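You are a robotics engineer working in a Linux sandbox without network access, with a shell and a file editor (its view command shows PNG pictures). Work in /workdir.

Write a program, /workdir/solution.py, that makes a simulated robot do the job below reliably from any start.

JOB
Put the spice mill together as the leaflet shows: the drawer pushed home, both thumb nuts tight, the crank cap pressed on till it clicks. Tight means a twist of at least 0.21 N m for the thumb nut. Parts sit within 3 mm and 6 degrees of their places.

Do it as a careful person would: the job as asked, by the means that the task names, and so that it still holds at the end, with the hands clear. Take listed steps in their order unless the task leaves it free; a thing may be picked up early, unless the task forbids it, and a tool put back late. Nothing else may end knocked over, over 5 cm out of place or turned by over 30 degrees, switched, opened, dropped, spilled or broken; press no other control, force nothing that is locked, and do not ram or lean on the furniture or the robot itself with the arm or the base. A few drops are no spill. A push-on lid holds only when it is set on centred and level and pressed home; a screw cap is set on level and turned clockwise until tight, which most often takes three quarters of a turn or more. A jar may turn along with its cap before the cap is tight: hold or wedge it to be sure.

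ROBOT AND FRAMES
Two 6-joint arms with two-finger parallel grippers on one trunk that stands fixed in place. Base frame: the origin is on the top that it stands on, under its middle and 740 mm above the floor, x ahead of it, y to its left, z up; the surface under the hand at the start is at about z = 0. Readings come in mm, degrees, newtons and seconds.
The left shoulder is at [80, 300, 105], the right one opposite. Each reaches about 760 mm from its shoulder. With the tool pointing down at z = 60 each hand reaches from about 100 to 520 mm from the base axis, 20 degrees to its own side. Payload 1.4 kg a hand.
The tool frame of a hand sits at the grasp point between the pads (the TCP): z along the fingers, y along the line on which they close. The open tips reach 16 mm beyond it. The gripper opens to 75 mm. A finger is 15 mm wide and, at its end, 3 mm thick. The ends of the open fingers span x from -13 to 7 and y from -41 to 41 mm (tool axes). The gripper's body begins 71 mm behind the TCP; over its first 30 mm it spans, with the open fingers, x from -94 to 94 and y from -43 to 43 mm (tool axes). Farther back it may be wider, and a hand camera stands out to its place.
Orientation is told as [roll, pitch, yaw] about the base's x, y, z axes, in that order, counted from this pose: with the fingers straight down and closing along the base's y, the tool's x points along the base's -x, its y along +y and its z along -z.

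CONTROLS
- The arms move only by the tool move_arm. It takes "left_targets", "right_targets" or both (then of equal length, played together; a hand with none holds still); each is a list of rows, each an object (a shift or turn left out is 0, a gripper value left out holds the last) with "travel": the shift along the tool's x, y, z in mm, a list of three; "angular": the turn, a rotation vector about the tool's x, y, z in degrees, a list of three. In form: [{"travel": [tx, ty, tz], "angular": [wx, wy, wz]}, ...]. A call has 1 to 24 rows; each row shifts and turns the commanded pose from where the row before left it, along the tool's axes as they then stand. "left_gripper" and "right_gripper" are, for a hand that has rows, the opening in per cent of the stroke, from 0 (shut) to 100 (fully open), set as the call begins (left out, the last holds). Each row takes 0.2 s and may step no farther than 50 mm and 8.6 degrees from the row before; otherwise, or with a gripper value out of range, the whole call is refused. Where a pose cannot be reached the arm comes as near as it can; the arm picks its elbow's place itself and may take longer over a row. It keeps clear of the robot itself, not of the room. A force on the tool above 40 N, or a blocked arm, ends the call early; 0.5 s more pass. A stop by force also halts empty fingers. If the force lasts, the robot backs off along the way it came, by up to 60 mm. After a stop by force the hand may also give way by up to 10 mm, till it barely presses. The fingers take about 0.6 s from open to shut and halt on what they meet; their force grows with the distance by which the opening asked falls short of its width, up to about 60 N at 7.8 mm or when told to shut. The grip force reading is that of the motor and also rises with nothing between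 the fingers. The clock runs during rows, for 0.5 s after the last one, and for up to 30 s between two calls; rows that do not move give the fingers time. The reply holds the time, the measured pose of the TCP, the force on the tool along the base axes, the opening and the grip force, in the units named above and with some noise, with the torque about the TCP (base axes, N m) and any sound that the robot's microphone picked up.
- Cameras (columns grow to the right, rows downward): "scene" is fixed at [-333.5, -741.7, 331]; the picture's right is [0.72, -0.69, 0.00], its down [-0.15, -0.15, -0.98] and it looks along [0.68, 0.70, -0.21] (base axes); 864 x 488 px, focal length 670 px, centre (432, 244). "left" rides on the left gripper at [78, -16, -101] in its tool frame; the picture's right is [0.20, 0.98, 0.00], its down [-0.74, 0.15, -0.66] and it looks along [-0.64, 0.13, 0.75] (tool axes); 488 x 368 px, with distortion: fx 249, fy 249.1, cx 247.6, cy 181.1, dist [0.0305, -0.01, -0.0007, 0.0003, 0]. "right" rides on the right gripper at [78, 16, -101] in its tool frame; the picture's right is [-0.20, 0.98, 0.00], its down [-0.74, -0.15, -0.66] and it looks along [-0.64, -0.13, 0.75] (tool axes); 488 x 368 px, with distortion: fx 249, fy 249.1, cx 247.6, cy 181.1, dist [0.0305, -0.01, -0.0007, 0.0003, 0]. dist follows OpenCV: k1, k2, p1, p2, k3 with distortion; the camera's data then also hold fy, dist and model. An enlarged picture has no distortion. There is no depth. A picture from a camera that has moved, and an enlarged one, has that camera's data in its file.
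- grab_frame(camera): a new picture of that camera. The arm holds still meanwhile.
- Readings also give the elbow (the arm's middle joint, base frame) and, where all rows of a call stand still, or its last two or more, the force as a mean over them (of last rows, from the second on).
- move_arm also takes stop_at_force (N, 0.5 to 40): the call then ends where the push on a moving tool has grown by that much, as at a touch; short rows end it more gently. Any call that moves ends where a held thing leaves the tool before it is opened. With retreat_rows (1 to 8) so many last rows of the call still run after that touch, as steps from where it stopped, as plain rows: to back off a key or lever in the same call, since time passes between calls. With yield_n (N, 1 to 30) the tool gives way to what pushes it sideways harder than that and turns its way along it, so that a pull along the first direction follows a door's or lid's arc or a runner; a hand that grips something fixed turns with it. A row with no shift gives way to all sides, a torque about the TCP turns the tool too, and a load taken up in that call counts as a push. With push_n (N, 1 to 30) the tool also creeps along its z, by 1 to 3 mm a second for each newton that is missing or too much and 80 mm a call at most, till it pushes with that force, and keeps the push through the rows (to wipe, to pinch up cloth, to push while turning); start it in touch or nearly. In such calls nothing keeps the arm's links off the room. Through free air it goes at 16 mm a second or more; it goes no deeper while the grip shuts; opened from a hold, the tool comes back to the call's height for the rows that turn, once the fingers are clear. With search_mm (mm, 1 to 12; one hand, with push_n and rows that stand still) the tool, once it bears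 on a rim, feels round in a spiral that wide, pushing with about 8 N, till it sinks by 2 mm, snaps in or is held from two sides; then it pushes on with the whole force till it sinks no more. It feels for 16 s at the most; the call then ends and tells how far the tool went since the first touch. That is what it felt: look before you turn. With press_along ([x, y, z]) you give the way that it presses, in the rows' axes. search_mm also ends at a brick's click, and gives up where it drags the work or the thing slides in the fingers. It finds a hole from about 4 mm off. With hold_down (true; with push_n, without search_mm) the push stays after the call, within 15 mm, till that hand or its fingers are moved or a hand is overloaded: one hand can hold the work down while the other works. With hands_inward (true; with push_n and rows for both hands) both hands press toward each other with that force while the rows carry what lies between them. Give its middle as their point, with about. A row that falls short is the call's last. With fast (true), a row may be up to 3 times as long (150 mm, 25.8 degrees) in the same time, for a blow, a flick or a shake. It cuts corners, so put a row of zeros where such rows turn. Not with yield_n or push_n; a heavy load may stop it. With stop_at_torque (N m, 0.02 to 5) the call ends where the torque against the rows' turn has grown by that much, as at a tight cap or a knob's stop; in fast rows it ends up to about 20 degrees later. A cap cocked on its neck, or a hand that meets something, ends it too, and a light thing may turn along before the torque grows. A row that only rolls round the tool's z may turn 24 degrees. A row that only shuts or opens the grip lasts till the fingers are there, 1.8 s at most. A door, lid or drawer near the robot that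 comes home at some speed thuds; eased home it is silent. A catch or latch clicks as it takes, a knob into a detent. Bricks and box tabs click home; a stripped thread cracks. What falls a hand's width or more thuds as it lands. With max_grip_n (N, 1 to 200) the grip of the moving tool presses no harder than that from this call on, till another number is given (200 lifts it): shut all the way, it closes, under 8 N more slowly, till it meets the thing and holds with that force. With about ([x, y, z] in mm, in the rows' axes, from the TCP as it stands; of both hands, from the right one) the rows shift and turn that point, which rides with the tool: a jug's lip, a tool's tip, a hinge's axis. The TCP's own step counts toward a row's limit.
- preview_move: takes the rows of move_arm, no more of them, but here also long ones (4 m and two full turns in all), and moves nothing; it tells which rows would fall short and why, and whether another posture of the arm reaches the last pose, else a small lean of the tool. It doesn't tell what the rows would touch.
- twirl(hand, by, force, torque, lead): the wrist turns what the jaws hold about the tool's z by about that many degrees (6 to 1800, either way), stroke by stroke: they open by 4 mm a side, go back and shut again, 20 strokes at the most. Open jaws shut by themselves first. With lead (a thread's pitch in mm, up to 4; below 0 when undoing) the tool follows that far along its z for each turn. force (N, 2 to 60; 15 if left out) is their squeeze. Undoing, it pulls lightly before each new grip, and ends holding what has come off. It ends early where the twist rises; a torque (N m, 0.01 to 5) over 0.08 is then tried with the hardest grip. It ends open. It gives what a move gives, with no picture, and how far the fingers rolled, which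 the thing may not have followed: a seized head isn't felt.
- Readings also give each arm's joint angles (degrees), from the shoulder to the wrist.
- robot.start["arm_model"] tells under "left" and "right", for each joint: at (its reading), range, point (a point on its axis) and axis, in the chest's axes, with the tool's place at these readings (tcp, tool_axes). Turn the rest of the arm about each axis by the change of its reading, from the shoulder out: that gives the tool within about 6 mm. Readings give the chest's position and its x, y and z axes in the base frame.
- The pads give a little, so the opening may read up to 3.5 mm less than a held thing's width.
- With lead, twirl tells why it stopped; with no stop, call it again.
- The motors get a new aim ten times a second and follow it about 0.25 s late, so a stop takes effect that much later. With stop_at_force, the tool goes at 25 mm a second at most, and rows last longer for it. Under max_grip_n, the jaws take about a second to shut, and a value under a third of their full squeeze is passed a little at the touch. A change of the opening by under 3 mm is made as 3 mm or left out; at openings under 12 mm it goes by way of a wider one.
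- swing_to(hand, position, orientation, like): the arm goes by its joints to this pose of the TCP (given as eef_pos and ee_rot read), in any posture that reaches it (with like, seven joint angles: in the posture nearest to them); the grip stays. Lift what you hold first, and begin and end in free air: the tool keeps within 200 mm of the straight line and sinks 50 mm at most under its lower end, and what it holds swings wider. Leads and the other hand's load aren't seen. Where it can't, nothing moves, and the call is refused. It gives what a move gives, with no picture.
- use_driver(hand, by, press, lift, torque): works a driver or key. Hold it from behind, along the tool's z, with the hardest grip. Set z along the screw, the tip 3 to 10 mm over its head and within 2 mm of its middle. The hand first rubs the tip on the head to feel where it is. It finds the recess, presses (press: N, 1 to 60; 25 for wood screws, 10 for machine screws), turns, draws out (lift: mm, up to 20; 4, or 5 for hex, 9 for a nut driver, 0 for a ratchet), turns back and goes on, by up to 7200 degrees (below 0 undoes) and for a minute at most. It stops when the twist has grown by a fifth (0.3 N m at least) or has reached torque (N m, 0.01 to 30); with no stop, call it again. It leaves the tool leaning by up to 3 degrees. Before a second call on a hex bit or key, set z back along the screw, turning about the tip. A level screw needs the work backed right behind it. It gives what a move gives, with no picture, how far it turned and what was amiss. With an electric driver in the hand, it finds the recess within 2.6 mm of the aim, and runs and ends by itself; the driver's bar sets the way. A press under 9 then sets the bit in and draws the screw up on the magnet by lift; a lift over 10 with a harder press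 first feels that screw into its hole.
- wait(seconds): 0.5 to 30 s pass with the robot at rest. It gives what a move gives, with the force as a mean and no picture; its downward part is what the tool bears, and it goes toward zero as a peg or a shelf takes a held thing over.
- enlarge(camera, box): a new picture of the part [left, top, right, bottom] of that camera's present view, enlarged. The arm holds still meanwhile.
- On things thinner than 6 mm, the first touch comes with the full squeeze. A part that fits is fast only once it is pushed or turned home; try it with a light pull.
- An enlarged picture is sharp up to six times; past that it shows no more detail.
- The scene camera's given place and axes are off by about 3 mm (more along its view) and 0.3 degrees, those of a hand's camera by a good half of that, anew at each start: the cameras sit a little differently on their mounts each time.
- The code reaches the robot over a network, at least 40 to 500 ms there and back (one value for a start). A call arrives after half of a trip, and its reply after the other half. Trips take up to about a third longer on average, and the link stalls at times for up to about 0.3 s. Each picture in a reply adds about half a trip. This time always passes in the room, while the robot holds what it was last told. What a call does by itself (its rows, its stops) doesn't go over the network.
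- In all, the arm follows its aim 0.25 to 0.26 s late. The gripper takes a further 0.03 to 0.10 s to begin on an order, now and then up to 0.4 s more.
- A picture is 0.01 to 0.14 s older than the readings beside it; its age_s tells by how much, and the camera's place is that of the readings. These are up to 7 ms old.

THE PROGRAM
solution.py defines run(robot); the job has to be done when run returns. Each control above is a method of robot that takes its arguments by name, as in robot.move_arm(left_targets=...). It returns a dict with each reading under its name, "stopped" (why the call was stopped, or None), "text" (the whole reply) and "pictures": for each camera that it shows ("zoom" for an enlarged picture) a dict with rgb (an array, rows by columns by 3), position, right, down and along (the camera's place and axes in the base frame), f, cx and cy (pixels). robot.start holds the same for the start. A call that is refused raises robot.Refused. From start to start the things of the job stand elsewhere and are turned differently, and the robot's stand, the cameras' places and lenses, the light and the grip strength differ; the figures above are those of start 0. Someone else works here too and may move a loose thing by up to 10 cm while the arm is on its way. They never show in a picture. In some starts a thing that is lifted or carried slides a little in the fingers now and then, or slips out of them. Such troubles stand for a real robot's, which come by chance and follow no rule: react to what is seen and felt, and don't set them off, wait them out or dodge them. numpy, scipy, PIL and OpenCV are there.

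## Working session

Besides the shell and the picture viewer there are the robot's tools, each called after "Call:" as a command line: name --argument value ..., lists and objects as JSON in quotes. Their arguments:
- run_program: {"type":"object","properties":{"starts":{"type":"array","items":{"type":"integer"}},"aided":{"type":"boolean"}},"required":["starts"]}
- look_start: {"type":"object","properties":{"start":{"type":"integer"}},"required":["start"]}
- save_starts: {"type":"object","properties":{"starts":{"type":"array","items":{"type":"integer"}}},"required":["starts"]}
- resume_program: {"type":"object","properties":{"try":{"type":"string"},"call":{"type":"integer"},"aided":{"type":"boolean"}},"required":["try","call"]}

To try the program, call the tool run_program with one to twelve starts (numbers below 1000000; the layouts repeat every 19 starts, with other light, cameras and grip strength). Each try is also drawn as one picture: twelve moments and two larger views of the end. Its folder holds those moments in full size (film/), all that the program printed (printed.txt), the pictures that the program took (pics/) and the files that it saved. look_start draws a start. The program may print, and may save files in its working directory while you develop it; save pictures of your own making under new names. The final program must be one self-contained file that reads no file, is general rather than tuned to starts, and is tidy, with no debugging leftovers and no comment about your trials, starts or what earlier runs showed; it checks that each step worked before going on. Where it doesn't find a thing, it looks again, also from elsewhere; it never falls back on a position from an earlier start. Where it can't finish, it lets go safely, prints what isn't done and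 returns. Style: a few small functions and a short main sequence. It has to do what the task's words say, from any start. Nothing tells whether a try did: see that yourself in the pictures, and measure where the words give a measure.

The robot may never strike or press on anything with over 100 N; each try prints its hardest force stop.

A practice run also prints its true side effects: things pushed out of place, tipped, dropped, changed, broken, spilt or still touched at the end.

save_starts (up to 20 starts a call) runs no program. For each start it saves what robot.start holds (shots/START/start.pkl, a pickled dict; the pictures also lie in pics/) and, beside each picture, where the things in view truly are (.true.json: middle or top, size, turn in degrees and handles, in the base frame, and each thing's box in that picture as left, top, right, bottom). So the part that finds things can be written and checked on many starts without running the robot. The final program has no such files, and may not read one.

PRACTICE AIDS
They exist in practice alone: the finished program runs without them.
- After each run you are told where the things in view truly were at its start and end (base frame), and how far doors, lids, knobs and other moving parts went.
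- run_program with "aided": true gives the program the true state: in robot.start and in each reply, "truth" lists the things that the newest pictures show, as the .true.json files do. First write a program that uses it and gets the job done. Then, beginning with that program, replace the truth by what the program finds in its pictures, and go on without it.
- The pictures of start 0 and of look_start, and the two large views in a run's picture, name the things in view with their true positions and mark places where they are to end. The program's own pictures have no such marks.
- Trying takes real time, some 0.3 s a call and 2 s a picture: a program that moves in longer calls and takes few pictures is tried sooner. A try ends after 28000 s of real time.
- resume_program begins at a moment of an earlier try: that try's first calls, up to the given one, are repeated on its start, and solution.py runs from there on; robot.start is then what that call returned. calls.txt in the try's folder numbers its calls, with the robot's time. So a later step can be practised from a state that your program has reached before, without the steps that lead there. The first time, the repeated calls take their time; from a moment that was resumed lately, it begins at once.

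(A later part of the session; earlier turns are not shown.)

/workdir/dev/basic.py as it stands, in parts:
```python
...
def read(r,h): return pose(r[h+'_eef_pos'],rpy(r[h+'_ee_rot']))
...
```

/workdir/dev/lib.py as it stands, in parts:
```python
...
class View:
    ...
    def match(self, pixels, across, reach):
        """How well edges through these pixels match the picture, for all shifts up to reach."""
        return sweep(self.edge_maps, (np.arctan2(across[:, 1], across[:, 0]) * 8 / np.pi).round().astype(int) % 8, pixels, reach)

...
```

```bash
cd /workdir; cat src/65_survey.py src/70_plan.py
```

```text
# ---------------------------------------------------------------- finding the parts

# Ranges of log(red / green), log(blue / green) and log(green / that of the bright surroundings).
PAINTS = {"hopper": ((0.3, 1.1), (-1.8, -0.25), (-3, 1)), "drawer": ((0.1, 0.55), (-0.8, -0.1), (-3, -0.35)),
          "ring": ((0.5, 2), (-0.4, 0.3), (-3, 1)), "cap": ((0.5, 2), (-0.4, 0.3), (-3, 1)),
          "nut": ((-0.05, 0.45), (-3, -0.55), (-3, 2)), "bush": ((-0.05, 0.45), (-3, -0.55), (-3, 2)),
          "crank": ((-0.3, 0.6), (-0.8, 0.3), (-4, -0.55)), "pillar": ((-0.3, 0.15), (-0.25, 0.3), (-4, -0.7)),
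          "burr": ((-0.3, 0.06), (-0.12, 0.3), (-2, 0)), "shaft": ((-0.25, 0.2), (-0.3, 0.3), (-1.4, 2)),
          "bridge": ((-0.25, 0.08), (-0.13, 0.3), (-0.7, 2)), "spacer": ((-0.2, 0.1), (-0.2, 0.2), (-0.75, 2))}
CREAM, OAK = ((-0.12, 0.08), (-0.21, 0.03), (-0.6, 0.5)), ((0.08, 0.3), (-0.5, -0.18), (-1, 0.5))
WORK_LOW, WORK_HIGH = np.array([115.0, -720.0]), np.array([545.0, 720.0])


class Survey:
    """A whole picture of the table, in which the boards and the parts are sought within reach of a spot."""

    def __init__(self, cell, arm, spot, reach):
        self.cell, self.arm, self.view = cell, arm, arm.picture()
        view = self.view
        rays = view.rays(np.dstack(np.meshgrid(*map(np.arange, view.size))))
        self.points = view.eye + rays * ((BOARD_TOP - view.eye[Z]) / rays[..., Z:].clip(None, -0.01))
        self.near = ((self.points[..., :2] > WORK_LOW) & (self.points[..., :2] < WORK_HIGH)).all(-1) & (length(self.points - spot) < reach)
        self.free = np.uint8(view.rgb.any(-1))
        for body in [*view.blockers, *cell.occluders(*cell.boards)]:
            self.cover(body.pose, body.shape.pieces)
        red, green, blue = np.moveaxis(np.log(cv2.GaussianBlur(view.rgb, (0, 0), 0.8) + 3.0), -1, 0)
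        self.tones = np.dstack([red - green, blue - green, green - np.percentile(np.r_[green[self.near * self.free > 0], 0], 80)])

    def cover(self, pose, pieces):
        """Leaves the pixels of these pieces out of the search."""
        for corners in pieces:
            outline = cv2.convexHull(np.int32(self.view.project(apply(pose, corners)).clip(-9999, 9999)))
            cv2.fillConvexPoly(self.free, outline, 0)
            cv2.polylines(self.free, [outline], True, 0, 4)

    def painted(self, paint):
        low, high = np.transpose(paint)
        return np.float32(((self.tones > low) & (self.tones < high)).all(-1) * self.free)

    def find_board(self, board, spot):
        view, points = self.view, level_grid(BOARD_TOP, spot[:2] - 240, spot[:2] + 240, 4)
        evidence = cv2.remap(self.painted(CREAM) - self.painted(OAK), np.float32(view.project(points)), None, cv2.INTER_LINEAR)
        share = cv2.blur(evidence, (60, 72), borderType=cv2.BORDER_CONSTANT)
        poses = shift(*points[share >= share.max() - 0.003].mean(0)[:2]) @ turn(Z, np.arange(-12, 13, 2))
        slides = [slide(view, [Body(board.shape, pose)], 16) for pose in poses]
        best = np.argmax([score for score, _ in slides])
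        body = Body(board.shape, slides[best][1] @ poses[best])
        fit = Fit([view], [body], body.middle, (6, 1), 5)
        note("board", share.max(), fit.score, views=[view], part=body, fit=fit)
        if share.max() > 0.5 and fit.score > 0.3:
            board.pose = set_level(view, fit.motion @ body.pose, BOARD_TOP)

    def candidates(self, part):
        """Points where there are corners or curves amid the part's colour."""
        busy = np.array([cv2.blur(edges * self.free, (19, 19)) for edges in self.view.edge_maps[:, MARGIN:-MARGIN, MARGIN:-MARGIN]])
        promise = np.minimum(busy[:4], busy[4:]).max(0) * cv2.blur(self.painted(PAINTS[part.name]), (13, 13)) * self.near
        for _ in range(5):
            point = self.points.reshape(-1, 3)[promise.argmax()]
            if promise.max() > 0.008:
                yield point
            promise[length(self.points - point) < part.shape.size / 2 + 5] = 0

    def guesses(self, part, point):
        """A score and a pose near the point for each way that the part may lie."""
        view, shape, paint = self.view, part.shape, with_margin([self.painted(PAINTS[part.name])])
        reach, ray = min(view.pixels(0.4 * shape.size + 8, point), MARGIN), point - view.eye
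        for attitude in part.attitudes:
            middle = apply(attitude, shape.core).mean(0)
            pose = shift(*point + ray / ray[Z] * (middle[Z] - apply(attitude, shape.points)[:, Z].min() - 2) - middle) @ attitude
            pixels, across = view.lines(shape, pose, shape.outline(apply(inverse(pose), view.eye), 170))
            apart = np.unique((pixels / 2.5).round() @ (1, 9999), return_index=True)[1]
            scores = view.match(pixels[apart], across[apart], reach) * (0.4 + 0.6 * sweep(paint, 0, view.project(apply(pose, shape.core)), reach))
            yield (scores.max() - 0.15) * len(apart) ** 0.5, view.best_turn(scores, pixels.mean(0)) @ pose

    def matches(self, part):
        """For the likeliest places, the score of the part's best fit, the close-up and the poses that fit it."""
        cell, shape = self.cell, part.shape
        options = [sorted(self.guesses(part, point), key=lambda guess: -guess[0])[:10] for point in self.candidates(part)]
        options, tried = sorted(options, key=lambda guesses: -guesses[0][0]), []
        for guesses in options:
            poses = [grounded(cell, shape, pose, self.view.eye) for _, pose in guesses]
            middle = apply(poses[0], shape.middle)
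            if guesses[0][0] < max(2.2, 0.8 * options[0][0][0]) or any(length(middle - old) < 12 for old in tried):
                continue
            tried.append(middle)
            close = self.arm.picture(middle, 0.5 * shape.size + 8)
            poses = [grounded(cell, shape, plumb(shape, poses[0]), close.eye), *poses]
            poses = [fitted(cell, [close], part, pose, (4, 12), 3) for pose in poses if length(apply(pose, shape.middle) - middle) < 0.4 * shape.size]
            scores = np.array([support(cell, close, part, pose) for pose in poses])
            pose = poses[scores.argmax()]
            note("match", part.name, guesses[0][0], scores.max(), scores.argmax(), close.sees(apply(pose, shape.core)).mean(), sunk(self.cell, shape, pose), apply(pose, shape.middle), angle_between(pose[:3, Z], UP), views=[close], part=part, pose=pose)
            if scores.max() > 0.3 and close.sees(apply(pose, shape.core)).mean() > 0.7:
                yield scores.max(), close, [poses[k] for k in np.argsort(-scores)[:6]]

    def find_parts(self, parts):
        """Gives each part that has a match its pose, and lists the parts with their close-ups and poses."""
        for part in sorted(parts, key=lambda part: list(PAINTS).index(part.name)):
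            for board in self.cell.boards:
                if part.shape is SPACER and board.pose is not None:  # sockets and rests look much like the spacer
                    self.cover(board.pose, board.shape.pieces[1:])
            _, close, poses = max(self.matches(part), key=lambda match: match[0], default=[None] * 3)
            if close:
                part.pose = poses[0]
                self.cover(part.pose, part.shape.pieces)
                yield part, close, poses


def fitted(cell, views, part, pose, spread, doubt):
    """The pose at which a fit of the part ends that begins at this pose."""
    return Fit(views, [Body(part.shape, pose)], apply(pose, part.shape.middle), spread, doubt, cell.occluders(part)).motion @ pose


def support(cell, view, part, pose):
    """How well the picture bears out the part, and the quarter of it that matches least."""
    shape = part.shape
    index = view.edges(shape, pose, cell.occluders(part))
    if len(index) < 20:
        return 0.0
    pixels, across = view.lines(shape, pose, index)
    targets, strength = view.snap(pixels, across, 2)
    scores = strength * np.exp(-0.5 * (length(targets - pixels) / 1.5) ** 2)
    return np.sqrt(scores.mean() * min(chunk.mean() for axis in pixels.T for chunk in np.array_split(scores[axis.argsort()], 4)))


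def sunk(cell, shape, pose):
    """How deep the shape lies in the table, a board or the rests on it."""
    points = apply(pose, shape.points)
    return (cell.ground(points) - points[:, Z]).max()


def grounded(cell, shape, pose, eye):
    """The pose, moved along the line of sight till the shape rests on the ground."""
    ray = apply(pose, shape.middle) - eye
    return shift(*ray / ray[Z] * sunk(cell, shape, pose)) @ pose


def crossing(cell, part, pose, views, lean):
    """Fits the part where the lines of sight of two views cross. Gives the score, the pose and the lines' gap."""
    views, gap, eyes = [copy(view) for view in views], np.zeros(3), np.array([view.eye for view in views])
    for reach in (14, 2):
        middle, spots = apply(pose, part.shape.middle), []
        for view in views:
            slid = slide(view, [Body(part.shape, pose)], view.pixels(reach, middle), cell.occluders(part))[1] @ pose
            spots.append(apply(fitted(cell, [view], part, slid, (1, 0.01), 0.7), part.shape.middle))
        rays = spots - np.array([view.eye for view in views])
        spots += rays * np.linalg.lstsq(rays.T * (1, -1), spots[1] - spots[0], rcond=None)[0][:, None]
        for view, spot in zip(views, spots):
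            view.pose = shift(*spots.mean(0) - spot) @ view.pose
        pose = fitted(cell, views, part, shift(*spots.mean(0) - middle) @ pose, (3, 3, 3, lean, lean, 10), 2)
    return min(support(cell, view, part, pose) for view in views), pose, 2 * length(views[0].eye - eyes[0]), views


def plumb(shape, pose):
    """The pose, turned about the shape's middle till its axis is upright or upside down."""
    return swing(pose[:3, Z], UP * np.sign(pose[Z, Z]), apply(pose, shape.middle)) @ pose


def confirm(cell, arm, part, first, poses):
    """Looks at a match from another side. Gives the part's pose, resting on the ground, if it is there."""
    shape, way = part.shape, unit(first.eye - part.middle)
    try:
        cell.look_from(arm, part.middle, (200, 420), lambda ways: np.minimum(angle_between(ways, way) / 50, 1) + ways[:, Z], subject=part)
    except Trouble:
        return None
    return weigh(cell, part, [first, arm.picture(part.middle, 0.5 * shape.size + 16)], poses)


def weigh(cell, part, views, poses):
    shape, way = part.shape, unit(views[0].eye - part.middle)
    poses = [pose for k, pose in enumerate(poses) if all(
        length(untwist(inverse(old) @ pose)[3:5 + (len(part.spins) < 3)]) > 6 for old in poses[:k])]
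    fits = [crossing(cell, part, plumb(shape, poses[0]), views, 0.01), *(crossing(cell, part, pose, views, 10) for pose in poses)]
    score, pose, gap, views = max(fits, key=lambda fit: fit[0] + 0.04 * (fit is fits[0]) - abs(sunk(cell, shape, fit[1])) / 100)
    note("confirm", part.name, len(poses), score, [support(cell, v, part, pose) * 100 for v in views], gap, sunk(cell, shape, pose), angle_between(way, views[1].eye - part.middle), apply(pose, shape.middle), angle_between(pose[:3, Z], UP), views=views, part=part, pose=pose)
    if abs(pose[Z, Z]) > np.cos(np.radians(4)):
        pose = plumb(shape, pose)
    depth = sunk(cell, shape, pose)
    if score > 0.3 and gap < 7 and -12 < depth < 7:
        return shift(z=depth * (depth > -5)) @ pose


def search(cell, parts, spot, board=None):
    """Looks round a spot, from one place after another, till it has found the parts and the board."""
    points = level_grid(BOARD_TOP, WORK_LOW + 60, WORK_HIGH - 60, 20).reshape(-1, 3)
    interest, ways = np.exp(-length(points - spot) / 150), [-UP]
    for look in range(12):
        target = points[interest.argmax()]
        interest[length(points - target) < 30] *= 0.5
        target = target.clip((260, -600, 0), (480, 600, 99))
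        try:
            arm = cell.overlook(target, lambda way: way[:, Z] + np.min([angle_between(way, old) for old in ways], 0).clip(0, 25) / 80)
        except Trouble:
            continue
        survey = Survey(cell, arm, spot, 290 + 20 * look)
        pixels = survey.view.project(points)
        interest[survey.view.sees(points, cell.occluders(*cell.boards)) & survey.view.holds(pixels, 40)] *= 0.3
        ways.append(unit(survey.view.eye - target))
        note("look", look, target, ways[-1] * 10)
        if board and board.pose is None:
            survey.find_board(board, spot)
            if board.pose is None:
                continue
        for part, close, poses in list(survey.find_parts(part for part in parts if part.pose is None)):
            part.pose = confirm(cell, arm, part, close, poses)
        if all(part.pose is not None for part in parts):
            return
    raise Trouble("not to be found: " + ", ".join(part.name for part in parts if part.pose is None))


def survey_table(cell):
    """Finds the boards on either side of the mill and the parts that go with them."""
    for board, parts, side in zip(cell.boards, (cell.parts[:5], cell.parts[5:]), (1, -1)):
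        for part in parts:
            part.haunt = apply(cell.mill.pose, (-30, 300 * side, BOARD_TOP))
        with suppress(Trouble):  # what is missing is sought again when its turn comes
            search(cell, parts, parts[0].haunt, board)
    cell.unseen.pose = None


# ---------------------------------------------------------------- planning

BACK, LIFT, SLACK, HOVER = shift(z=-45), shift(z=[22, 45]), 14.0, 18.0
Grips = namedtuple("Grips", "arm grasps widths ratings")
Pick = namedtuple("Pick", "rating arm tool grasp width")


def rate(arm, stations, bodies, spare=0.0):
    """How comfortably the arm takes each candidate through the stations (tool poses, gaps); -inf if not."""
    room, margin = np.full((2, len(stations[0][0])), 99.0)
    for tools, _ in stations:
        margin = np.minimum(margin, leeway(arm.solve(tools)) - 2)
    for tools, gaps in stations:
        alive = np.minimum(room, margin) > spare
        room[alive] = np.minimum(room[alive], clearance(arm, arm.solve(tools[alive]), gaps[alive], bodies, enough=4))
    stretch = length(stations[0][0][:, :3, 3] - arm.foot[:3, 3]) / 150
    ratings = 3 * np.sqrt(abs(room - spare)) + margin.clip(0, 15) / 5 - stretch
    return np.where(np.minimum(room, margin) > spare, ratings, -np.inf)


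def opened(widths):
    return np.minimum(widths + SLACK, STROKE)


def all_grips(cell, part):
    """Every grasp of the part for each arm; after a mishap, other ones are favoured."""
    ratings = part.merits + RANDOM.normal(0, min(part.mishaps, 2), len(part.merits))
    return [Grips(arm, part.grasps, part.widths, ratings) for arm in cell.arms]


def one_grip(arm, grasp, width):
    return Grips(arm, grasp[None], np.array([width]), np.zeros(1))


def rerated(grips, ratings):
    """Those of the grips that are any good with these ratings added."""
    good = np.isfinite(grips.ratings + ratings)
    return Grips(grips.arm, grips.grasps[good], grips.widths[good], (grips.ratings + ratings)[good])


def rate_picks(cell, part, grips, carry=LIFT, giver=()):
    """The rating and the best tool pose of each grasp, for taking the part through the motions of carry.

    giver holds the bodies of the other arm if that is holding the part out.
    """
    arm, turns = grips.arm, part.spins
    if part.name in REVERSIBLE and not part.placed and part.pose[Z, Z] < 0.9:
        turns = combine([np.eye(4), twist((0, 0, 0, 180, 0, 0), part.shape.middle)], turns)
    tools, widths = combine(part.pose, turns, grips.grasps), np.tile(grips.widths, len(turns))
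    stations = [(tools, opened(widths) + 2), (tools, widths + 4), (tools @ shift(z=-20), opened(widths) + 4),
                (tools @ BACK, opened(widths) + 10)]
    ratings = rate(arm, stations, [*giver, *cell.when_alone(arm)])
    good = np.isfinite(ratings)
    carried = rate(arm, [(motion @ tools[good], widths[good] + 6) for motion in carry], cell.when_alone(arm, part))
    ratings[good] = np.minimum(ratings[good], carried)
    ratings, tools = ratings.reshape(len(turns), len(grips.grasps)), tools.reshape(len(turns), len(grips.grasps), 4, 4)
    return ratings.max(0), tools[ratings.argmax(0), np.arange(len(grips.grasps))]


def best_pick(cell, part, choices, carry=LIFT, giver=()):
    """The best way to take the part with one of these sets of grips; None if there is none."""
    picks = [Pick(rating + merit, grips.arm, tool, grasp, width) for grips in choices
             for rating, tool, grasp, width, merit in zip(*rate_picks(cell, part, grips, carry, giver), *grips[1:])]
    return max((pick for pick in picks if np.isfinite(pick.rating)), key=lambda pick: pick.rating, default=None)


def on_way(cell, part, distance):
    """The pose of the part so far before its seat."""
    return cell.mill.pose @ part.seat @ shift(*np.multiply.outer(part.way, distance))


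def way_in(cell, part, drop):
    """Poses of the part from where its approach begins to where it is let go."""
    first = part.gates[0][0] + HOVER
    return on_way(cell, part, np.linspace(first, drop, int((first - drop) / 30) + 2))


def rate_placings(cell, part, grips, spare=0.0):
    """The rating of each grasp for putting the part on, with the best spin of the part and the best drop."""
    widths, ratings = np.tile(grips.widths, len(part.spins)), []
    for drop in part.stops:
        way = [combine(pose, part.spins, grips.grasps) for pose in way_in(cell, part, drop)]
        stations = [(way[-1], opened(widths) - 4), *((tools, widths) for tools in way), (way[-1] @ BACK, opened(widths) - 4)]
        ratings.append(rate(grips.arm, stations, cell.when_alone(grips.arm, part), spare) - drop / 8)
    ratings = np.reshape(ratings, (len(part.stops) * len(part.spins), len(grips.grasps)))
    drop, spin = np.divmod(ratings.argmax(0), len(part.spins))
    return ratings.max(0), part.spins[spin], part.stops[drop]


def placeable(cell, part, choices):
    return [rerated(grips, rate_placings(cell, part, grips)[0]) for grips in choices]


def resting_poses(cell, part):
    """Poses in which the part would lie still on a free and level spot."""
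    low, high = np.add.outer((-390, 390), cell.mill.pose[Y, 3])
    draws = np.random.default_rng(part.mishaps).uniform((190, low, 0), (450, high, 360), (400, 3))
    cloud, things = part.shape.cloud(6), cell.things(part)
    for k, (x, y, yaw) in enumerate(draws):
        pose = shift(x, y) @ turn(Z, yaw) @ turn(Y, part.rests[k % len(part.rests)]) @ shift(*-part.shape.middle)
        points = apply(pose, cloud)
        heights = cell.ground(points + 12 * unit((points - (x, y, 0)) * (1, 1, 0)))
        rise = heights[0] - points[:, Z].min()
        if np.ptp(heights) == 0 and all(body.distance(points + (rise + 7) * UP).min() > (6 if body in cell.boards else 20) for body in things):
            yield shift(z=rise) @ pose


def stopovers(cell, part, holds, wishes):
    """Pairs of picks: one of the holds that sets the part down, and one of the wishes that takes it up again."""
    for part.pose in resting_poses(cell, part):
        give = best_pick(cell, part, holds)
        yield give, give and best_pick(cell, part, wishes)


def handovers(cell, part, holds, wishes):
    """Pairs of picks: one of the holds that offers the part in the air, and one of the other arm's wishes."""
    draws = RANDOM.uniform((220, -150, 180, 0, 20, 0), (420, 150, 340, 360, 120, 360), (4000, 6)).T
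    for tool in shift(*draws[:3]) @ turn(Z, draws[3]) @ turn(Y, draws[4]) @ DOWN @ turn(Z, draws[5]):
        for (arm, grasps, widths, ratings), wished in product(holds, wishes):
            joints = arm.solve(tool)
            if arm is not wished.arm and len(grasps) and len(wished.grasps) and leeway(joints) > 8:
                k, bodies = RANDOM.integers(len(grasps)), cell.when_alone(arm, part)
                part.pose = tool @ inverse(grasps[k])
                if clearance(arm, joints[None], STROKE, bodies, apply(inverse(grasps[k]), part.shape.cloud(6)), 30)[0] > 25:
                    yield (Pick(ratings[k], arm, tool, grasps[k], widths[k]),
                           best_pick(cell, part, [wished], [np.eye(4)], arm.bodies(joints, widths[k] + 4)))


def best_relay(cell, part, relays, holds, wishes):
    """The best of the first pairs of picks that the relays give; None if there are none."""
    start = part.pose
    pairs = list(islice((pair for pair in relays(cell, part, holds, wishes) if all(pair)), 8))
    part.pose = start
    return max(pairs, key=lambda pair: pair[0].rating + pair[1].rating, default=None)


def plan_pick(cell, part):
    """A pick that lets the part be put on, or else one from which a better grasp can be got."""
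    holds = [rerated(grips, rate_picks(cell, part, grips)[0]) for grips in all_grips(cell, part)]
    if pick := best_pick(cell, part, placeable(cell, part, holds)):
        return pick
    wishes = placeable(cell, part, all_grips(cell, part))
    for relays in (stopovers, handovers):
        if pair := best_relay(cell, part, relays, holds, wishes):
            return best_pick(cell, part, [one_grip(pair[0].arm, pair[0].grasp, pair[0].width)])
    raise Trouble(f"there is no way to get the {part.name} into a grasp that puts it on")
```

```bash
cd /workdir; cat src/80_handle.py src/82_place.py
```

```text
# ---------------------------------------------------------------- handling

def refit(cell, views, part, spread, doubt, centre=None):
    """Fits a part in the views and gives the score."""
    others = cell.occluders(part)
    fit = Fit(views, [part], part.middle if centre is None else centre, spread, doubt, others)
    note("fit", part.name, fit.score, [100 * support(cell, v, part, fit.motion @ part.pose) for v in views], untwist(shift(*-part.middle) @ fit.motion @ shift(*part.middle)), views=views, part=part, fit=fit, others=others)
    part.pose = fit.motion @ part.pose
    return fit.score


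def sight(cell, arm, part, spread, tries):
    """Takes a picture of the part and fits it there. Gives the score.

    Each try is a motion of the part and how far from there it is sought; later ones count only if clearly better.
    """
    view, known, fits = arm.picture(part.middle, 0.5 * part.shape.size + tries[0][1] + 7), part.pose, []
    for motion, doubt in tries:
        part.pose = motion @ known
        slid = slide(view, [part], view.pixels(doubt, part.middle), cell.occluders(part))[1]
        note("slid", apply(slid, part.middle) - part.middle)
        part.pose = shift(*apply(slid, part.middle) - part.middle) @ part.pose
        fits.append((refit(cell, [view], part, spread, 1.5) - 0.08 * bool(fits), part.pose))
        if fits[-1][0] > 0.45:
            break
    score, part.pose = max(fits, key=lambda fit: fit[0])
    return score


def check_hold(cell, arm):
    """Measures how the part lies in the hand, also if it has slid between the pads. Tells whether it is seen."""
    part, held, pads = arm.load, arm.load.pose, apply(arm.tool, (0, 0, 8))
    swings = [(twist((0, 0, 0, *pitch * arm.tool[:3, Y]), pads), 10) for pitch in (0, -12, 12, -24, 24, -36, 36)]
    seen = sight(cell, arm, part, (1.5, 3), [(np.eye(4), 4), *swings]) > 0.3
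    part.pose = part.pose if seen else held
    arm.in_hand = inverse(arm.tool) @ part.pose
    return seen


def close_in(cell, arm, part, tool, opening):
    """Brings the open fingers round the part, looking at it from just behind the grasp and from there."""
    grasp = inverse(part.pose) @ tool
    if not cell.holder(part):
        cell.park(cell.other(arm))
    cell.travel(arm, arm.solve(tool @ BACK))
    arm.line(tool @ shift(z=-35), opening=opening, free=True)
    for spread, doubt, gaps in (((2.5, 1.5), 8, (-25, 0)), ((1.5, 1), 2, ())):
        known = part.pose
        leans = [(twist((0, 0, 0, *lean, 0), part.middle), 8) for lean in ((4, 0), (0, 4), (-4, 0), (0, -4))]
        if sight(cell, arm, part, spread, [(np.eye(4), doubt), *leans]) < (0.21 if part.mishaps > 1 else 0.28):
            part.pose = known
            raise Trouble(f"the {part.name} is not where it was")
        if gaps:
            arm.line(*part.pose @ grasp @ shift(z=gaps), free=True)
    arm.reach(part.pose @ grasp, tries=4)
    note("at grasp", untwist(inverse(part.pose @ grasp) @ arm.tool), inverse(grasp)[:3, 3])


def take(cell, part, pick):
    """Shuts the fingers on the part as planned, and gives the arm."""
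    note("pick", part.name, pick.arm.name, pick.rating, pick.tool[:3, 2], pick.tool[2, 0])
    arm, part.pose = pick.arm, pick.tool @ inverse(pick.grasp)
    close_in(cell, arm, part, pick.tool, opened(pick.width))
    arm.grip(pick.width - 10)
    note("gripped", arm.gap, pick.width, arm.reply[arm.name + "_finger_force"], untwist(inverse(part.pose @ pick.grasp) @ arm.tool))
    if abs(arm.gap + 1.5 - pick.width) > 4:
        raise Trouble(f"the {part.name} is not between the fingers")
    arm.load, arm.in_hand, arm.holding_gap = part, inverse(arm.tool) @ part.pose, arm.gap
    arm.in_hand[1, 3] = inverse(pick.grasp)[1, 3]
    return arm


def pick_up(cell, part):
    if part.pose is None:
        search(cell, [part], part.haunt)
    intrusion = 6 - cell.backdrop.distance(apply(part.pose, part.shape.points)).min()
    cell.backdrop.pose = shift(max(intrusion, 0)) @ cell.backdrop.pose
    arm = take(cell, part, plan_pick(cell, part))
    arm.line(LIFT[-1] @ arm.tool)
    check_hold(cell, arm)
    return arm


def present_grip(arm):
    return one_grip(arm, inverse(arm.in_hand), arm.gap + 1.5)


def let_go(arm, room=11.0):
    arm.load = None
    arm.play([arm.joints] * 2, min(arm.gap + room, STROKE))
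    arm.line(arm.tool @ BACK, step=15)


def put_down(cell, arm, wishes):
    """Sets the held part down where one of the wished grips can take it. Tells whether there was such a place."""
    if pair := best_relay(cell, arm.load, stopovers, [present_grip(arm)], wishes):
        tool = pair[0].tool
        note("put down", arm.load.name, (tool @ arm.in_hand)[:3, 3], (tool @ arm.in_hand)[:3, 2])
        cell.park(cell.other(arm))
        cell.travel(arm, arm.solve(LIFT[-1] @ tool))
        arm.line(shift(z=8) @ tool, free=True)
        arm.line(shift(z=-1.5) @ tool, step=3)
        arm.load.pose = tool @ arm.in_hand
        let_go(arm, 15)
    return bool(pair)


def hand_over(cell, arm, wishes):
    """Passes the held part to the other hand, into one of the wished grips. Tells whether there was a way to."""
    if pair := best_relay(cell, arm.load, handovers, [present_grip(arm)], wishes):
        give, pick = pair
        note("hand over", arm.load.name, give.tool[:3, 3], give.tool[:3, 2], pick.rating)
        cell.park(pick.arm)
        cell.travel(arm, arm.solve(give.tool))
        arm.reach(give.tool)
        check_hold(cell, arm)
        take(cell, arm.load, pick._replace(tool=arm.load.pose @ inverse(give.tool @ inverse(give.grasp)) @ pick.tool))
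        let_go(arm, 15)
        check_hold(cell, pick.arm)
    return bool(pair)


def change_grasp(cell, arm):
    """Gets the held part, by way of the table or the other hand, nearer to a grasp that puts it on."""
    wishes = placeable(cell, arm.load, all_grips(cell, arm.load))
    if not (put_down(cell, arm, wishes) or hand_over(cell, arm, wishes) or put_down(cell, arm, [present_grip(arm)])):
        raise Trouble(f"there is no place to set the {arm.load.name} down")


# ---------------------------------------------------------------- putting parts on

def anchor(cell, views, target, in_doubt=None):
    """Sets each view right by the mill as it stands round the target, and brings the mill's pose up to date."""
    fixed = [body for body in cell.built if body is not in_doubt and body.shape not in (BUSH, SHAFT, CRANK)]
    others = cell.occluders(*fixed)
    slides = [slide(view, fixed, view.pixels(6, target), others) for view in views]
    note("slides", [s for s, _ in slides], *[apply(m, target) - target for _, m in slides])
    if max(score for score, _ in slides) < 0.25:
        raise Trouble("the mill is not where it was")
    slides = [slid if score > 0.2 else np.eye(4) for score, slid in slides]
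    drift = shift(*np.mean([apply(slid, target) - target for slid in slides], 0)[:2])
    for view, slid in zip(views, slides):
        view.pose = drift @ inverse(slid) @ view.pose
    cell.move_mill(drift)
    fit = Fit(views, fixed, target, (1, 1, 0.01, 0.01, 0.01, 0.7), 1.5, others)
    note("mill", fit.score, untwist(shift(*-target) @ fit.motion @ shift(*target)))
    cell.move_mill(fit.motion)
    for view in views:
        fit = Fit([view], fixed, target, (1.0, 0.2), 1.5, others)
        note("anchor", fit.score, untwist(shift(*-target) @ fit.motion @ shift(*target)))
        view.pose = inverse(fit.motion) @ view.pose
    return views


class Placing:
    """Takes the part that an arm holds over its guides to its seat, while the other arm watches."""

    def __init__(self, cell, arm):
        self.cell, self.arm, self.part, self.offset = cell, arm, arm.load, np.eye(4)
        self.lead = self.part.shape.high * (self.part.way < 0)
        rating, self.spin, self.stop = (column[0] for column in rate_placings(cell, self.part, present_grip(arm), -1.5))
        self.possible = np.isfinite(rating)
        note("place", rating, self.stop)

    def tool(self, distance, aside=(0, 0), yaw=0.0):
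        pose = self.offset @ on_way(self.cell, self.part, distance) @ shift(*swing(UP, self.part.way)[:3, :2] @ aside)
        return pose @ turn(Z, yaw) @ self.spin @ inverse(self.arm.in_hand)

    @property
    def outset(self):
        """The tool's pose where the approach begins; for a level approach it is raised."""
        return shift(z=20 - 20 * self.part.way[Z]) @ self.tool(self.part.gates[0][0] + HOVER)

    def nose(self, distance):
        """Where the leading end of the part belongs, so far before its seat."""
        return apply(on_way(self.cell, self.part, distance), self.lead)

    def miss(self, distance):
        there = self.offset @ on_way(self.cell, self.part, distance)
        return apply(inverse(there) @ self.part.pose, self.lead) - self.lead

    def watch(self, target, eye):
        """Brings the other hand's camera to where it sees the target from the side, across the view from the eye."""
        arm, across = self.arm, unit(eye - target)
        tools = way_in(self.cell, self.part, self.stop) @ self.spin @ inverse(arm.in_hand)
        keep_off = [body for tool in [*tools, tools[-1] @ BACK] for body in arm.bodies(arm.solve(tool))[2:]]
        self.cell.look_from(self.cell.other(arm), target, (150, 240),
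                            lambda way: -abs(way @ across) - abs(way[:, Z] - 0.3), keep_off=keep_off)

    def line_up(self, distance, guide, thorough):
        """Measures the held part and its guide, and brings the one just before the other."""
        cell, arm, part, target = self.cell, self.arm, self.part, self.nose(distance)
        arm.line(self.tool(distance + 6))
        views = [hand.picture(target, 62) for hand in (arm, cell.other(arm))]
        if thorough or not views[0].sees(target + 3 * (np.eye(3) - 0.3), [*cell.occluders(guide, cell.mill)]).any():
            self.watch(target, views[1].eye)
            views.append(cell.other(arm).picture(target, 62))
        in_view = inverse(views[0].pose) @ part.pose
        part.pose = anchor(cell, views, target)[0].pose @ in_view
        if refit(cell, views, part, (2, 2), 4) < 0.2:
            raise Trouble(f"the {part.name} is not seen in the hand")
        arm.in_hand, self.offset = inverse(arm.tool) @ part.pose, np.eye(4)
        if guide is not cell.mill:
            seated = guide.pose = on_way(cell, guide, 0) @ guide.slump
            refit(cell, views, guide, (0.7, 1.5), 3, seated[:3, 3])
            self.offset = shift(*(apply(guide.pose @ inverse(seated), target) - target)[:2])
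        note("miss", self.miss(distance), self.offset[:2, 3], untwist(inverse(on_way(cell, part, 0) @ self.spin) @ part.pose)[3:])
        for _ in range(4):
            arm.line(self.tool(distance + 2.5), free=True)
            if length(np.cross(self.miss(distance), part.way)) < 0.8:
                break
        note("lined", self.miss(distance))

    def thread(self, distance, guide):
        """Passes the part over a guide: it lines up, if the guide is named, and hops about till it sinks."""
        deep = max(distance - 5.5, -2)
        for hop in range(15):
            if self.miss(distance) @ self.part.way < -2.5:
                return
            if guide and hop % 5 == 0:
                self.line_up(distance, guide, hop > 0)
            aside = 0.9 * np.sqrt(hop % 5 + hop // 5 * (hop % 5 > 0)) * np.array([np.cos(2.4 * hop), np.sin(2.4 * hop)])
            aside -= (hop % 5 > 0) * 1.3 * self.arm.tool[:2, Z] * self.part.way[Z]
            wiggle = [self.tool(deep, 2.2 * np.sin((2 * t + hop, 3 * t)), 4 * np.sin(t))
                      for t in np.arange(0, 6.3, 0.35) if hop > 1 and not guide]
            self.arm.line(self.tool(distance + 2.5, aside), self.tool(deep, aside), *wiggle, step=2.5 if guide else 6)
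            note("hop", hop, distance, self.miss(distance), self.arm.reply[self.arm.name + "_force"])
        raise Trouble(f"the {self.part.name} does not go on")

    def hover(self):
        """Carries the part to where its approach begins."""
        self.cell.park(self.cell.other(self.arm))
        self.cell.travel(self.arm, self.arm.solve(self.outset))
        check_hold(self.cell, self.arm)

    def insert(self):
        """Passes the part over its guides and lets it go; after a mishap it draws the part off again."""
        cell, arm, part = self.cell, self.arm, self.part
        self.watch(self.nose(max(distance for distance, name in part.gates if name)), (arm.tool @ arm.mount)[:3, 3])
        try:
            for distance, name in part.gates:
                self.thread(distance, name and (cell.mill if name == "mill" else cell.part(name)))
            arm.line(self.tool(self.stop), step=6, push=-0.8 * part.way)
        except Trouble:
            if not arm.has_lost_load:
                arm.line(self.tool(part.gates[0][0] + 6), self.outset, step=6)
            raise
        note("seated", self.miss(0), arm.reply[arm.name + "_force"])
        let_go(arm)


def resting_place(cell, part, distance=0.0):
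    """Where the part comes to rest when it has been put on, or so far before that."""
    return on_way(cell, part, part.stops[0] + distance) @ part.slump


def distance_to_go(cell, part):
    return (inverse(on_way(cell, part, 0) @ part.slump) @ part.pose)[:3, 3] @ part.way


def find_on_mill(cell, part, views, distances):
    """Seeks the part in the views at these distances before its resting place. Tells whether it is there."""
    def likeness(pose):
        return sum(slide(view, [Body(part.shape, pose)], view.pixels(1, pose[:3, 3]), cell.occluders(part))[0] for view in views)

    def backing(pose):
        return np.mean([score for view in views if (score := support(cell, view, part, pose))] or 0)

    poses = sorted(resting_place(cell, part, distances), key=likeness)[-3:]
    pose = max((fitted(cell, views, part, pose, (1.5, 1.5), 2) for pose in poses), key=backing)
    note("result", part.name, [100 * support(cell, view, part, pose) for view in views], untwist(inverse(resting_place(cell, part)) @ pose), views=views, part=part, pose=pose)
    if backing(pose) > 0.35:
        part.pose, part.placed = pose, True
    return part.pose is pose


def check_seat(cell, part, distance):
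    """Checks, from where the hands are, that the part is about so far before its resting place."""
    target = apply(resting_place(cell, part, distance), part.mark)
    views = anchor(cell, [arm.picture(target, 66) for arm in cell.arms], target, part)
    if not find_on_mill(cell, part, views, np.arange(max(distance - 9, -part.stops[0]), distance + 9, 1.5)):
        raise Trouble(f"the {part.name} is not seen in its place")


def put_on(cell, part):
    """Picks the part up, changes the grasp if need be, and puts it on the mill."""
    for _ in range(3):
        if part.placed:
            return
        arm = cell.holder(part) or pick_up(cell, part)
        if (placing := Placing(cell, arm)).possible:
            placing.hover()
        if (placing := Placing(cell, arm)).possible:
            placing.insert()
            return check_seat(cell, part, placing.stop * (not part.way[Z]))
        change_grasp(cell, arm)
    raise Trouble(f"no grasp puts the {part.name} on")
```

```bash
cd /workdir; cat src/85_finish.py src/90_main.py; cat dev/h.py
```

```text
# ---------------------------------------------------------------- pushing, turning and pressing

TIGHT, NUT_GAP = 0.21, 44.0


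def get_hold(cell, part, carry, merits=0.0):
    """Pinches a part that is on the mill, so that it can be taken through the motions of carry."""
    pick = best_pick(cell, part, [rerated(grips, merits) for grips in all_grips(cell, part)], carry)
    if not pick:
        raise Trouble(f"no hand can get at the {part.name}")
    return take(cell, part, pick)


def push_home(cell, part):
    """Takes hold of a part that has stopped short of its resting place, and brings it there."""
    for _ in range(4):
        rest = resting_place(cell, part)
        if distance_to_go(cell, part) - part.stops[0] < (2.5 if part.way[Z] else 1.5):
            part.pose = on_way(cell, part, distance_to_go(cell, part)) if part.stops[0] else rest
            return
        carry = shift(*np.outer(apply(rest, part.shape.middle - 2.5 * part.way) - part.middle, (0.5, 1)))
        arm = get_hold(cell, part, carry)
        arm.line(*carry @ arm.tool, step=8)
        let_go(arm, 15)
        check_seat(cell, part, 0)
    raise Trouble(f"the {part.name} does not go home")


def widest_stroke(cell, arm, part):
    """The rating, the angle and the first grasp of the longest clockwise stroke that the arm can give a nut."""
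    grasps = combine(part.spins, part.grasps)
    high, low = (on_way(cell, part, height) @ grasps for height in (part.stops[0], 0.5))
    gaps = np.full(len(grasps), NUT_GAP)
    clear = rate(arm, [(high, gaps), (low, gaps), (high @ BACK, gaps)], cell.when_alone(arm, part), 1.5) > -np.inf
    steps = np.cumprod([np.roll(clear.reshape(len(part.spins), -1), k, 0) for k in range(9)], 0).sum(0) - 1
    ratings = np.where(steps > 1, steps + part.merits, -np.inf).ravel()
    return ratings.max(), 15 * steps.flat[ratings.argmax()], grasps[ratings.argmax()], arm


def tighten(cell, part):
    """Turns a nut clockwise, stroke by stroke, till it resists with the twist wanted."""
    rating, stroke, grasp, arm = max((widest_stroke(cell, arm, part) for arm in cell.arms), key=lambda option: option[0])
    note("stroke", arm.name, rating, stroke, grasp[:3, 2])
    if not np.isfinite(rating):
        raise Trouble("no hand can turn the nut")
    height = distance_to_go(cell, part)
    close_in(cell, arm, part, shift(z=max(2 - height, 0)) @ part.pose @ grasp, NUT_GAP)
    axis, twists = shift(*(part.pose - on_way(cell, part, 0))[:2, 3]) @ on_way(cell, part, 0), []
    for left in np.arange(height, -2.5, -stroke / 360):
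        arc = arm.solve(axis @ shift(z=max(left, 2)) @ turn(Z, -np.arange(0, stroke + 1, 7.5)) @ grasp)
        for k, piece in enumerate(np.split(arc, range(3, len(arc), 2) if left < 0.5 else 1)):
            arm.play(piece if k else [arc[0], *piece], None if k else 18)
            twists.append(arm.reply[arm.name + "_ft_torque"][Z])
            note("twist", left, k, 100 * twists[-1], arm.gap, arm.reply[arm.name + "_force"], untwist(inverse(arm.links(piece[-1])[-1]) @ arm.tool))
            rise = np.array(twists) - min(np.median(twists[:12]), 0.15)
            if left < 1.5 and (rise[-1] > TIGHT + 0.12 or (rise[-15:] > TIGHT + 0.04).sum() > 3):
                part.pose = on_way(cell, part, 0)
                return let_go(arm)
        part.pose = on_way(cell, part, max(left - stroke / 360, 0))
        arm.play([arc[-1], *arc[::-1]], NUT_GAP)
    raise Trouble("the nut does not get tight")


def look_round(cell, target, distances, radius):
    """A view of the target from each hand, obliquely from above and across each other."""
    views = []
    for arm in cell.arms:
        cell.look_from(arm, target, distances, lambda way: -2 * abs(way[:, Z] - 0.55) - sum(
            abs(way @ unit(view.eye - target)) for view in views))
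        views.append(arm.picture(target, radius))
    return views


def square_yaw(cell, shaft):
    """Measures how far the shaft's square is turned against the mill, from -45 to 45 degrees."""
    shaft.pose, others = on_way(cell, shaft, 0), cell.occluders(shaft)
    target, yaws, scores = apply(shaft.pose, SQUARE.middle), np.arange(-45, 45, 2.0), 0
    for view in look_round(cell, target, (130, 180), 20):
        pose = slide(view, [shaft], view.pixels(4, target), others)[1] @ shaft.pose
        pose = Fit([view], [Body(SHAFT, pose)], target, (2, 0.3), 1, others).motion @ pose
        scores += np.array([slide(view, [Body(SQUARE, pose @ turn(Z, yaw))], 2, others)[0] for yaw in yaws])
        note("square", yaws[scores.argmax()], 100 * scores.max(), 100 * np.median(scores))
    return yaws[scores.argmax()]


def crank_yaw(cell, crank):
    """Measures how far the crank is turned against the mill."""
    seated = on_way(cell, crank, 0)
    views = anchor(cell, look_round(cell, apply(seated, CRANK.middle), (170, 240), 70), seated[:3, 3])
    poses = combine(on_way(cell, crank, 0), turn(Z, np.arange(-24, 25, 4)), twist((0, 0, 0, 4, 0, 0), (0, -13, 0)))
    fits = [Fit(views, [Body(CRANK, pose)], pose[:3, 3], (1, 3), 3, cell.occluders(crank)) for pose in poses]
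    crank.pose = max(((fit.score, fit.motion @ pose) for fit, pose in zip(fits, poses)), key=lambda option: option[0])[1]
    note("crank", max(fit.score for fit in fits), untwist(inverse(on_way(cell, crank, 0)) @ crank.pose), views=views, part=crank, pose=crank.pose)
    return untwist(inverse(on_way(cell, crank, 0)) @ crank.pose)[-1]


def turn_square(cell, part, measure, tolerance):
    """Turns a part about the mill's axis till it measures square with the mill."""
    for _ in range(6):
        yaw = measure(cell, part)
        if abs(yaw) < tolerance:
            return
        carry = cell.mill.pose @ turn(Z, np.linspace(0, -yaw, 5)[1:]) @ inverse(cell.mill.pose)
        arm = get_hold(cell, part, carry)
        arm.line(*carry @ arm.tool)
        let_go(arm, 15)
    raise Trouble(f"the {part.name} does not stay square with the mill")


def press_on(cell, part):
    """Presses the cap down, ever harder, till it clicks."""
    arm = get_hold(cell, part, shift(z=[-2]), -30 * part.grasps[:, Z, Z])
    joints, clicked = arm.solve(shift(z=-2) @ arm.tool), False
    for force in range(6, 37, 3):
        arm.play([joints] * 3, push=-force * UP)
        note("press", force, distance_to_go(cell, part), arm.reply[arm.name + "_force"], untwist(inverse(arm.links(joints)[-1]) @ arm.tool), arm.reply["text"].split("chest axes")[-1][60:])
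        clicked = any(sound in arm.reply["text"] for sound in ("snap", "click"))
        if clicked:
            break
    arm.play([joints] * 3)
    let_go(arm, 15)
    if not clicked:
        raise Trouble("the cap did not click")
    part.pose = on_way(cell, part, 1)


# ---------------------------------------------------------------- the job

def withdraw(cell, arm):
    """Brings a hand out into free air. It keeps a loose part that it still holds, and lets go of all else."""
    if arm.has_lost_load or arm.load and arm.load.placed:
        arm.load = None
    if not arm.load and clearance(arm, arm.joints[None].clip(*LIMITS.T), arm.gap, cell.things())[0] < 11:
        with suppress(Trouble):
            let_go(arm, 14)


def review_mill(cell, part):
    """Views from both hands of the way to the part's seat. A mill that has been moved is found again."""
    def views():
        farthest = part.gates[0][0]
        target = apply(on_way(cell, part, farthest / 3), part.mark)
        return anchor(cell, look_round(cell, target, (200, 280), 75 + farthest / 2), target, part)

    with suppress(Trouble):
        return views()
    cell.move_mill(find_mill(cell) @ inverse(cell.mill.pose))
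    return views()


def recover(cell, part, may_be_lost):
    """After a mishap, frees the hands and looks where the mill and the part are now."""
    part.mishaps += 1
    if part.pose is not None:
        part.haunt = np.r_[part.middle[:2], BOARD_TOP]
    for arm in cell.arms:
        withdraw(cell, arm)
    for arm in sorted(cell.arms, key=lambda arm: bool(arm.load)):
        cell.park(arm)
    if length(part.haunt - cell.mill.pose[:3, 3]) < 180:
        views = review_mill(cell, part)
        if not cell.holder(part) and find_on_mill(cell, part, views, np.arange(-part.stops[0], part.gates[0][0], 2)):
            return
    if (arm := cell.holder(part)) and not check_hold(cell, arm) and put_down(cell, arm, [present_grip(arm)]):
        part.haunt = np.r_[part.middle[:2], BOARD_TOP]
    if may_be_lost and not cell.holder(part):
        part.pose, part.placed = None, False


def persist(cell, step, part):
    """Does one step of the job, and after a mishap takes stock and tries again."""
    for attempt in range(7):
        try:
            if attempt:
                recover(cell, part, step is fit_part)
            return step(cell, part)
        except Trouble as trouble:
            print(f"{part.name}: {trouble}")
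            note("TROUBLE", part.name, str(trouble))
    raise Trouble(f"{step.__name__} failed for the {part.name}")


def fit_part(cell, part):
    put_on(cell, part)
    push_home(cell, part)


def square_shaft(cell, shaft):
    turn_square(cell, shaft, square_yaw, 4)


def square_crank(cell, crank):
    turn_square(cell, crank, crank_yaw, 2.5)


def job_steps(cell):
    drawer, bush, shaft, *frame, nut, other_nut, spacer, ring, crank, cap = cell.parts
    return [*((fit_part, part) for part in (drawer, bush, shaft, *frame, nut, other_nut)),
            (tighten, nut), (tighten, other_nut), (tighten, nut), (fit_part, spacer), (fit_part, ring),
            (square_shaft, shaft), (fit_part, crank), (fit_part, cap), (press_on, cap), (square_crank, crank)]


def stand_down(cell):
    """Sets down what a hand still holds, and takes both hands clear."""
    for arm in cell.arms:
        with suppress(Trouble):
            withdraw(cell, arm)
            if arm.load:
                put_down(cell, arm, [present_grip(arm)])
    for arm in cell.arms:
        with suppress(Trouble):
            cell.park(arm)


def run(robot):
    cell = Cell(robot)
    steps = job_steps(cell)
    try:
        prepare(cell)
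        survey_table(cell)
        while steps:
            persist(cell, *steps[0])
            steps.pop(0)
        print("The spice mill is put together.")
    except Trouble as trouble:
        print(f"Given up: {trouble}. Not done:", ", ".join(f"{step.__name__} ({part.name})" for step, part in steps))
    stand_down(cell)
"practice harness"
import sys,time,types,pickle,os,glob,json
import numpy as np, cv2
import dbg, truth
class H:
    def __init__(s,G,robot):
        s.G=G; s.L=types.SimpleNamespace(**G); s.robot=dbg.Spy(robot); s.n=0; s.S=dbg.startno(); s.t0=time.time(); s.log=open('notes.txt','w'); s.base=0; s.quiet=()
        G['note']=s.note; A=G['Arm']; play=A.play; jl=open('joints.txt','w')
        def logged(a,path,*x,**k):
            d=np.sign(np.diff([a.joints,*path],axis=0)[-1].round(1)); play(a,path,*x,**k)
            print(s.base+s.robot.calls,a.name[0],a.load and a.load.name,''.join('-0+'[int(v)+1] for v in d),(a.goal-a.joints).round(2),a.reply[a.name+'_force'],a.reply[a.name+'_ft_torque'],file=jl,flush=True)
        A.play=logged
    def note(s,*a,views=None,part=None,fit=None,others=(),pose=None):
        f=lambda x:(f'{x:.2f}' if isinstance(x,(float,np.floating)) else np.array2string(np.asarray(x,float),precision=1,suppress_small=True,separator=' ').replace('  ',' ') if isinstance(x,(np.ndarray,list,tuple)) else str(x))
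        t=f'{s.base+s.robot.calls} '+' '.join(map(f,a))
        if a[0] in('fit','result') and getattr(s,'cell',None): t+=' T '+s.off(part,fit.motion@part.pose if pose is None else pose)
        if views is not None:
            L=s.L; b=L.Body(part.shape,fit.motion@part.pose if pose is None else pose)
            dbg.sheet([dbg.up(v,dbg.overlay(L,v,[b],others=others,col=(0,255,255))) for v in views],len(views),f'fit{s.base+s.robot.calls:04d}_{getattr(part,"name","board")}_{a[0]}.jpg')
        print(t,file=s.log,flush=True)
    def save(s,cell,tag):
        st=dict(calls=s.base+s.robot.calls,mill=cell.mill.pose,boards=[b.pose for b in cell.boards],unseen=cell.unseen.pose,
          parts=[{k:v for k,v in vars(p).items() if k in('pose','placed','haunt','mishaps')} for p in cell.parts],
          arms=[{**{k:v for k,v in vars(a).items() if k not in('robot','load','reply')},'load':cell.parts.index(a.load) if a.load else None} for a in cell.arms])
        pickle.dump(st,open(f'state_{tag}.pkl','wb')); s.note('== saved',tag,f'cpu {time.process_time():.0f} real {time.time()-s.t0:.0f} clock',cell.arms[0].reply.get('clock'))
    def load(s,path):
        st=pickle.load(open(path,'rb')); L=s.L; s.base=st['calls']
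        s.robot.start=dict(s.robot.start,pictures={n:a['lens'] for n,a in zip(('left','right'),st['arms'])})
        cell=L.Cell(s.robot); cell.mill.pose=cell.backdrop.pose=st['mill']; cell.unseen.pose=st['unseen']
        for b,p in zip(cell.boards,st['boards']): b.pose=p
        for p,d in zip(cell.parts,st['parts']): vars(p).update({k:v for k,v in d.items() if k!='seat'})
        for a,d in zip(cell.arms,st['arms']):
            vars(a).update(d); a.load=None if d['load'] is None else cell.parts[d['load']]
        return cell
    def true(s,name):
        return [(np.round(t['centre'],1).tolist(),t['yaw'],t['tilt']) for t in s.robot.truth if name in t['name']]
    def truth_survey(s,cell):
        L=s.L; W=dbg.to_mine(L,cell)
        for arm,sg in zip(cell.arms,(1,-1)):
            for x in (220,450):
                try: cell.look_from(arm,np.array([x,cell.mill.pose[1,3]+sg*300,10.]),(200,380),lambda w:w[:,2]); arm.picture()
                except L.Trouble: pass
            cell.park(arm)
        pickle.dump(s.robot.truth,open(f'/workdir/dev/truth_{s.S%19}.pkl','wb'))
        truth.seed(L,cell,s.robot.truth,W); cell.unseen.pose=None
        s.note('missing',*[p.name for p in cell.parts if p.pose is None],'tilted',*[p.name for p in cell.parts if p.pose is not None and 5<p.t['tilt']<170])
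    def compare(s,cell):
        L=s.L; T=s.robot.truth; Wi=L.inverse(dbg.to_mine(L,cell)); out=[]
        pickle.dump(T,open('truth.pkl','wb'))
        for b,n in zip(cell.boards,('burr board','parts board')):
            t=[t for t in T if n in t['name']]
            out.append('board -' if b.pose is None or not t else f"board {np.round((Wi@b.pose)[:2,3]-t[0]['centre'][:2]).astype(int)}")
        for p in cell.parts:
            ts=[t for t in T if truth.NAMES.get(t['name'])==p.name]
            if p.pose is None or not ts: out.append(f'{p.name} MISSING'); continue
            m=L.apply(Wi,p.middle); t=min(ts,key=lambda t:L.length(m-t['centre'])); e=m-t['centre']; tilt=L.angle_between(p.pose[:3,2],L.UP)
            dt=min(abs(tilt-t['tilt']),abs(180-tilt-t['tilt']) if p.name in L.REVERSIBLE else 999)
            out.append(f"{p.name} {np.round(e).astype(int)}"+(f" tilt {tilt:.0f}/{t['tilt']}" if dt>2 else ''))
        print(f'calls {s.robot.calls} cpu {time.process_time():.0f} real {time.time()-s.t0:.0f}',' | '.join(out),flush=True)
    def errors(s,cell,parts):
        L=s.L; T=s.robot.truth; m=[t for t in T if t['name']=='mill body']
        if not m: return 'no truth'
        m=m[0]; M=L.shift(*m['centre'][:2])@L.turn(L.Z,m['yaw']+90)@L.shift(16.5); out=[]
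        for p in parts:
            ts=[t for t in T if truth.NAMES.get(t['name'])==p.name]
            if not ts: continue
            want=L.apply(p.seat,p.shape.middle); t=min(ts,key=lambda t:L.length(L.apply(L.inverse(M),t['centre'])-want))
            e=L.apply(L.inverse(M),t['centre'])-want
            out.append(f"{p.name} {np.round(e).astype(int)} t{t['tilt']}"+(f" y{t['yaw']-m['yaw']:.0f}" if len(p.spins)<3 else ''))
        return ' | '.join(out)+f" mill {m['centre'][:2]} {m['yaw']}"
    def off(s,p,pose):
        L=s.L; ts=[t for t in s.robot.truth if truth.NAMES.get(t['name'])==p.name]
        if not ts: return ''
        m=L.apply(L.inverse(dbg.to_mine(L,s.cell))@pose,p.shape.middle); t=min(ts,key=lambda t:L.length(m-t['centre']))
        return f"{np.round(m-t['centre']).astype(int)} {L.angle_between(pose[:3,2],L.UP):.0f}/{t['tilt']}"
```

```bash
cd /workdir; cat > dev/build.py <<'EOF'
import glob,sys,re
src=''.join(open(f).read() for f in sorted(glob.glob('/workdir/src/*.py')))
open('/workdir/dev/lib.py','w').write(src)
if len(sys.argv)>1:
    if sys.argv[1]=='final':
        out=''.join(l for l in src.splitlines(True) if not re.match(r'\s+note\(',l))
    else: out=src+'\n\n'+open(sys.argv[1]).read()
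    open('/workdir/solution.py','w').write(out); compile(out,'solution.py','exec')
print(src.count('\n'),'lines')
EOF
grep -l "left the tool" runs/*/texts.txt; cat /tmp/n.sh; /tmp/n.sh runs/048_start8 223 330 | cut -c1-170
```

```text
runs/025_start3/texts.txt
runs/028_start3/texts.txt
runs/029_start3/texts.txt
runs/033_start3/texts.txt
runs/047_start8/texts.txt
runs/048_start4/texts.txt
runs/048_start8/texts.txt
#!/bin/bash
# n.sh run from-pattern
sed -n "/${2:-saved s0}/,/${3:-saved end}/p" /workdir/runs/$1/notes.txt | grep -v -E '^[0-9]+ (slides|anchor|slid|mill|at grasp|look|match) ' | sed -E 's/ \[-?[0-9. -]+\] T / T /' | cut -c1-130sed: can't read /workdir/runs/runs/048_start8/notes.txt: No such file or directory
```

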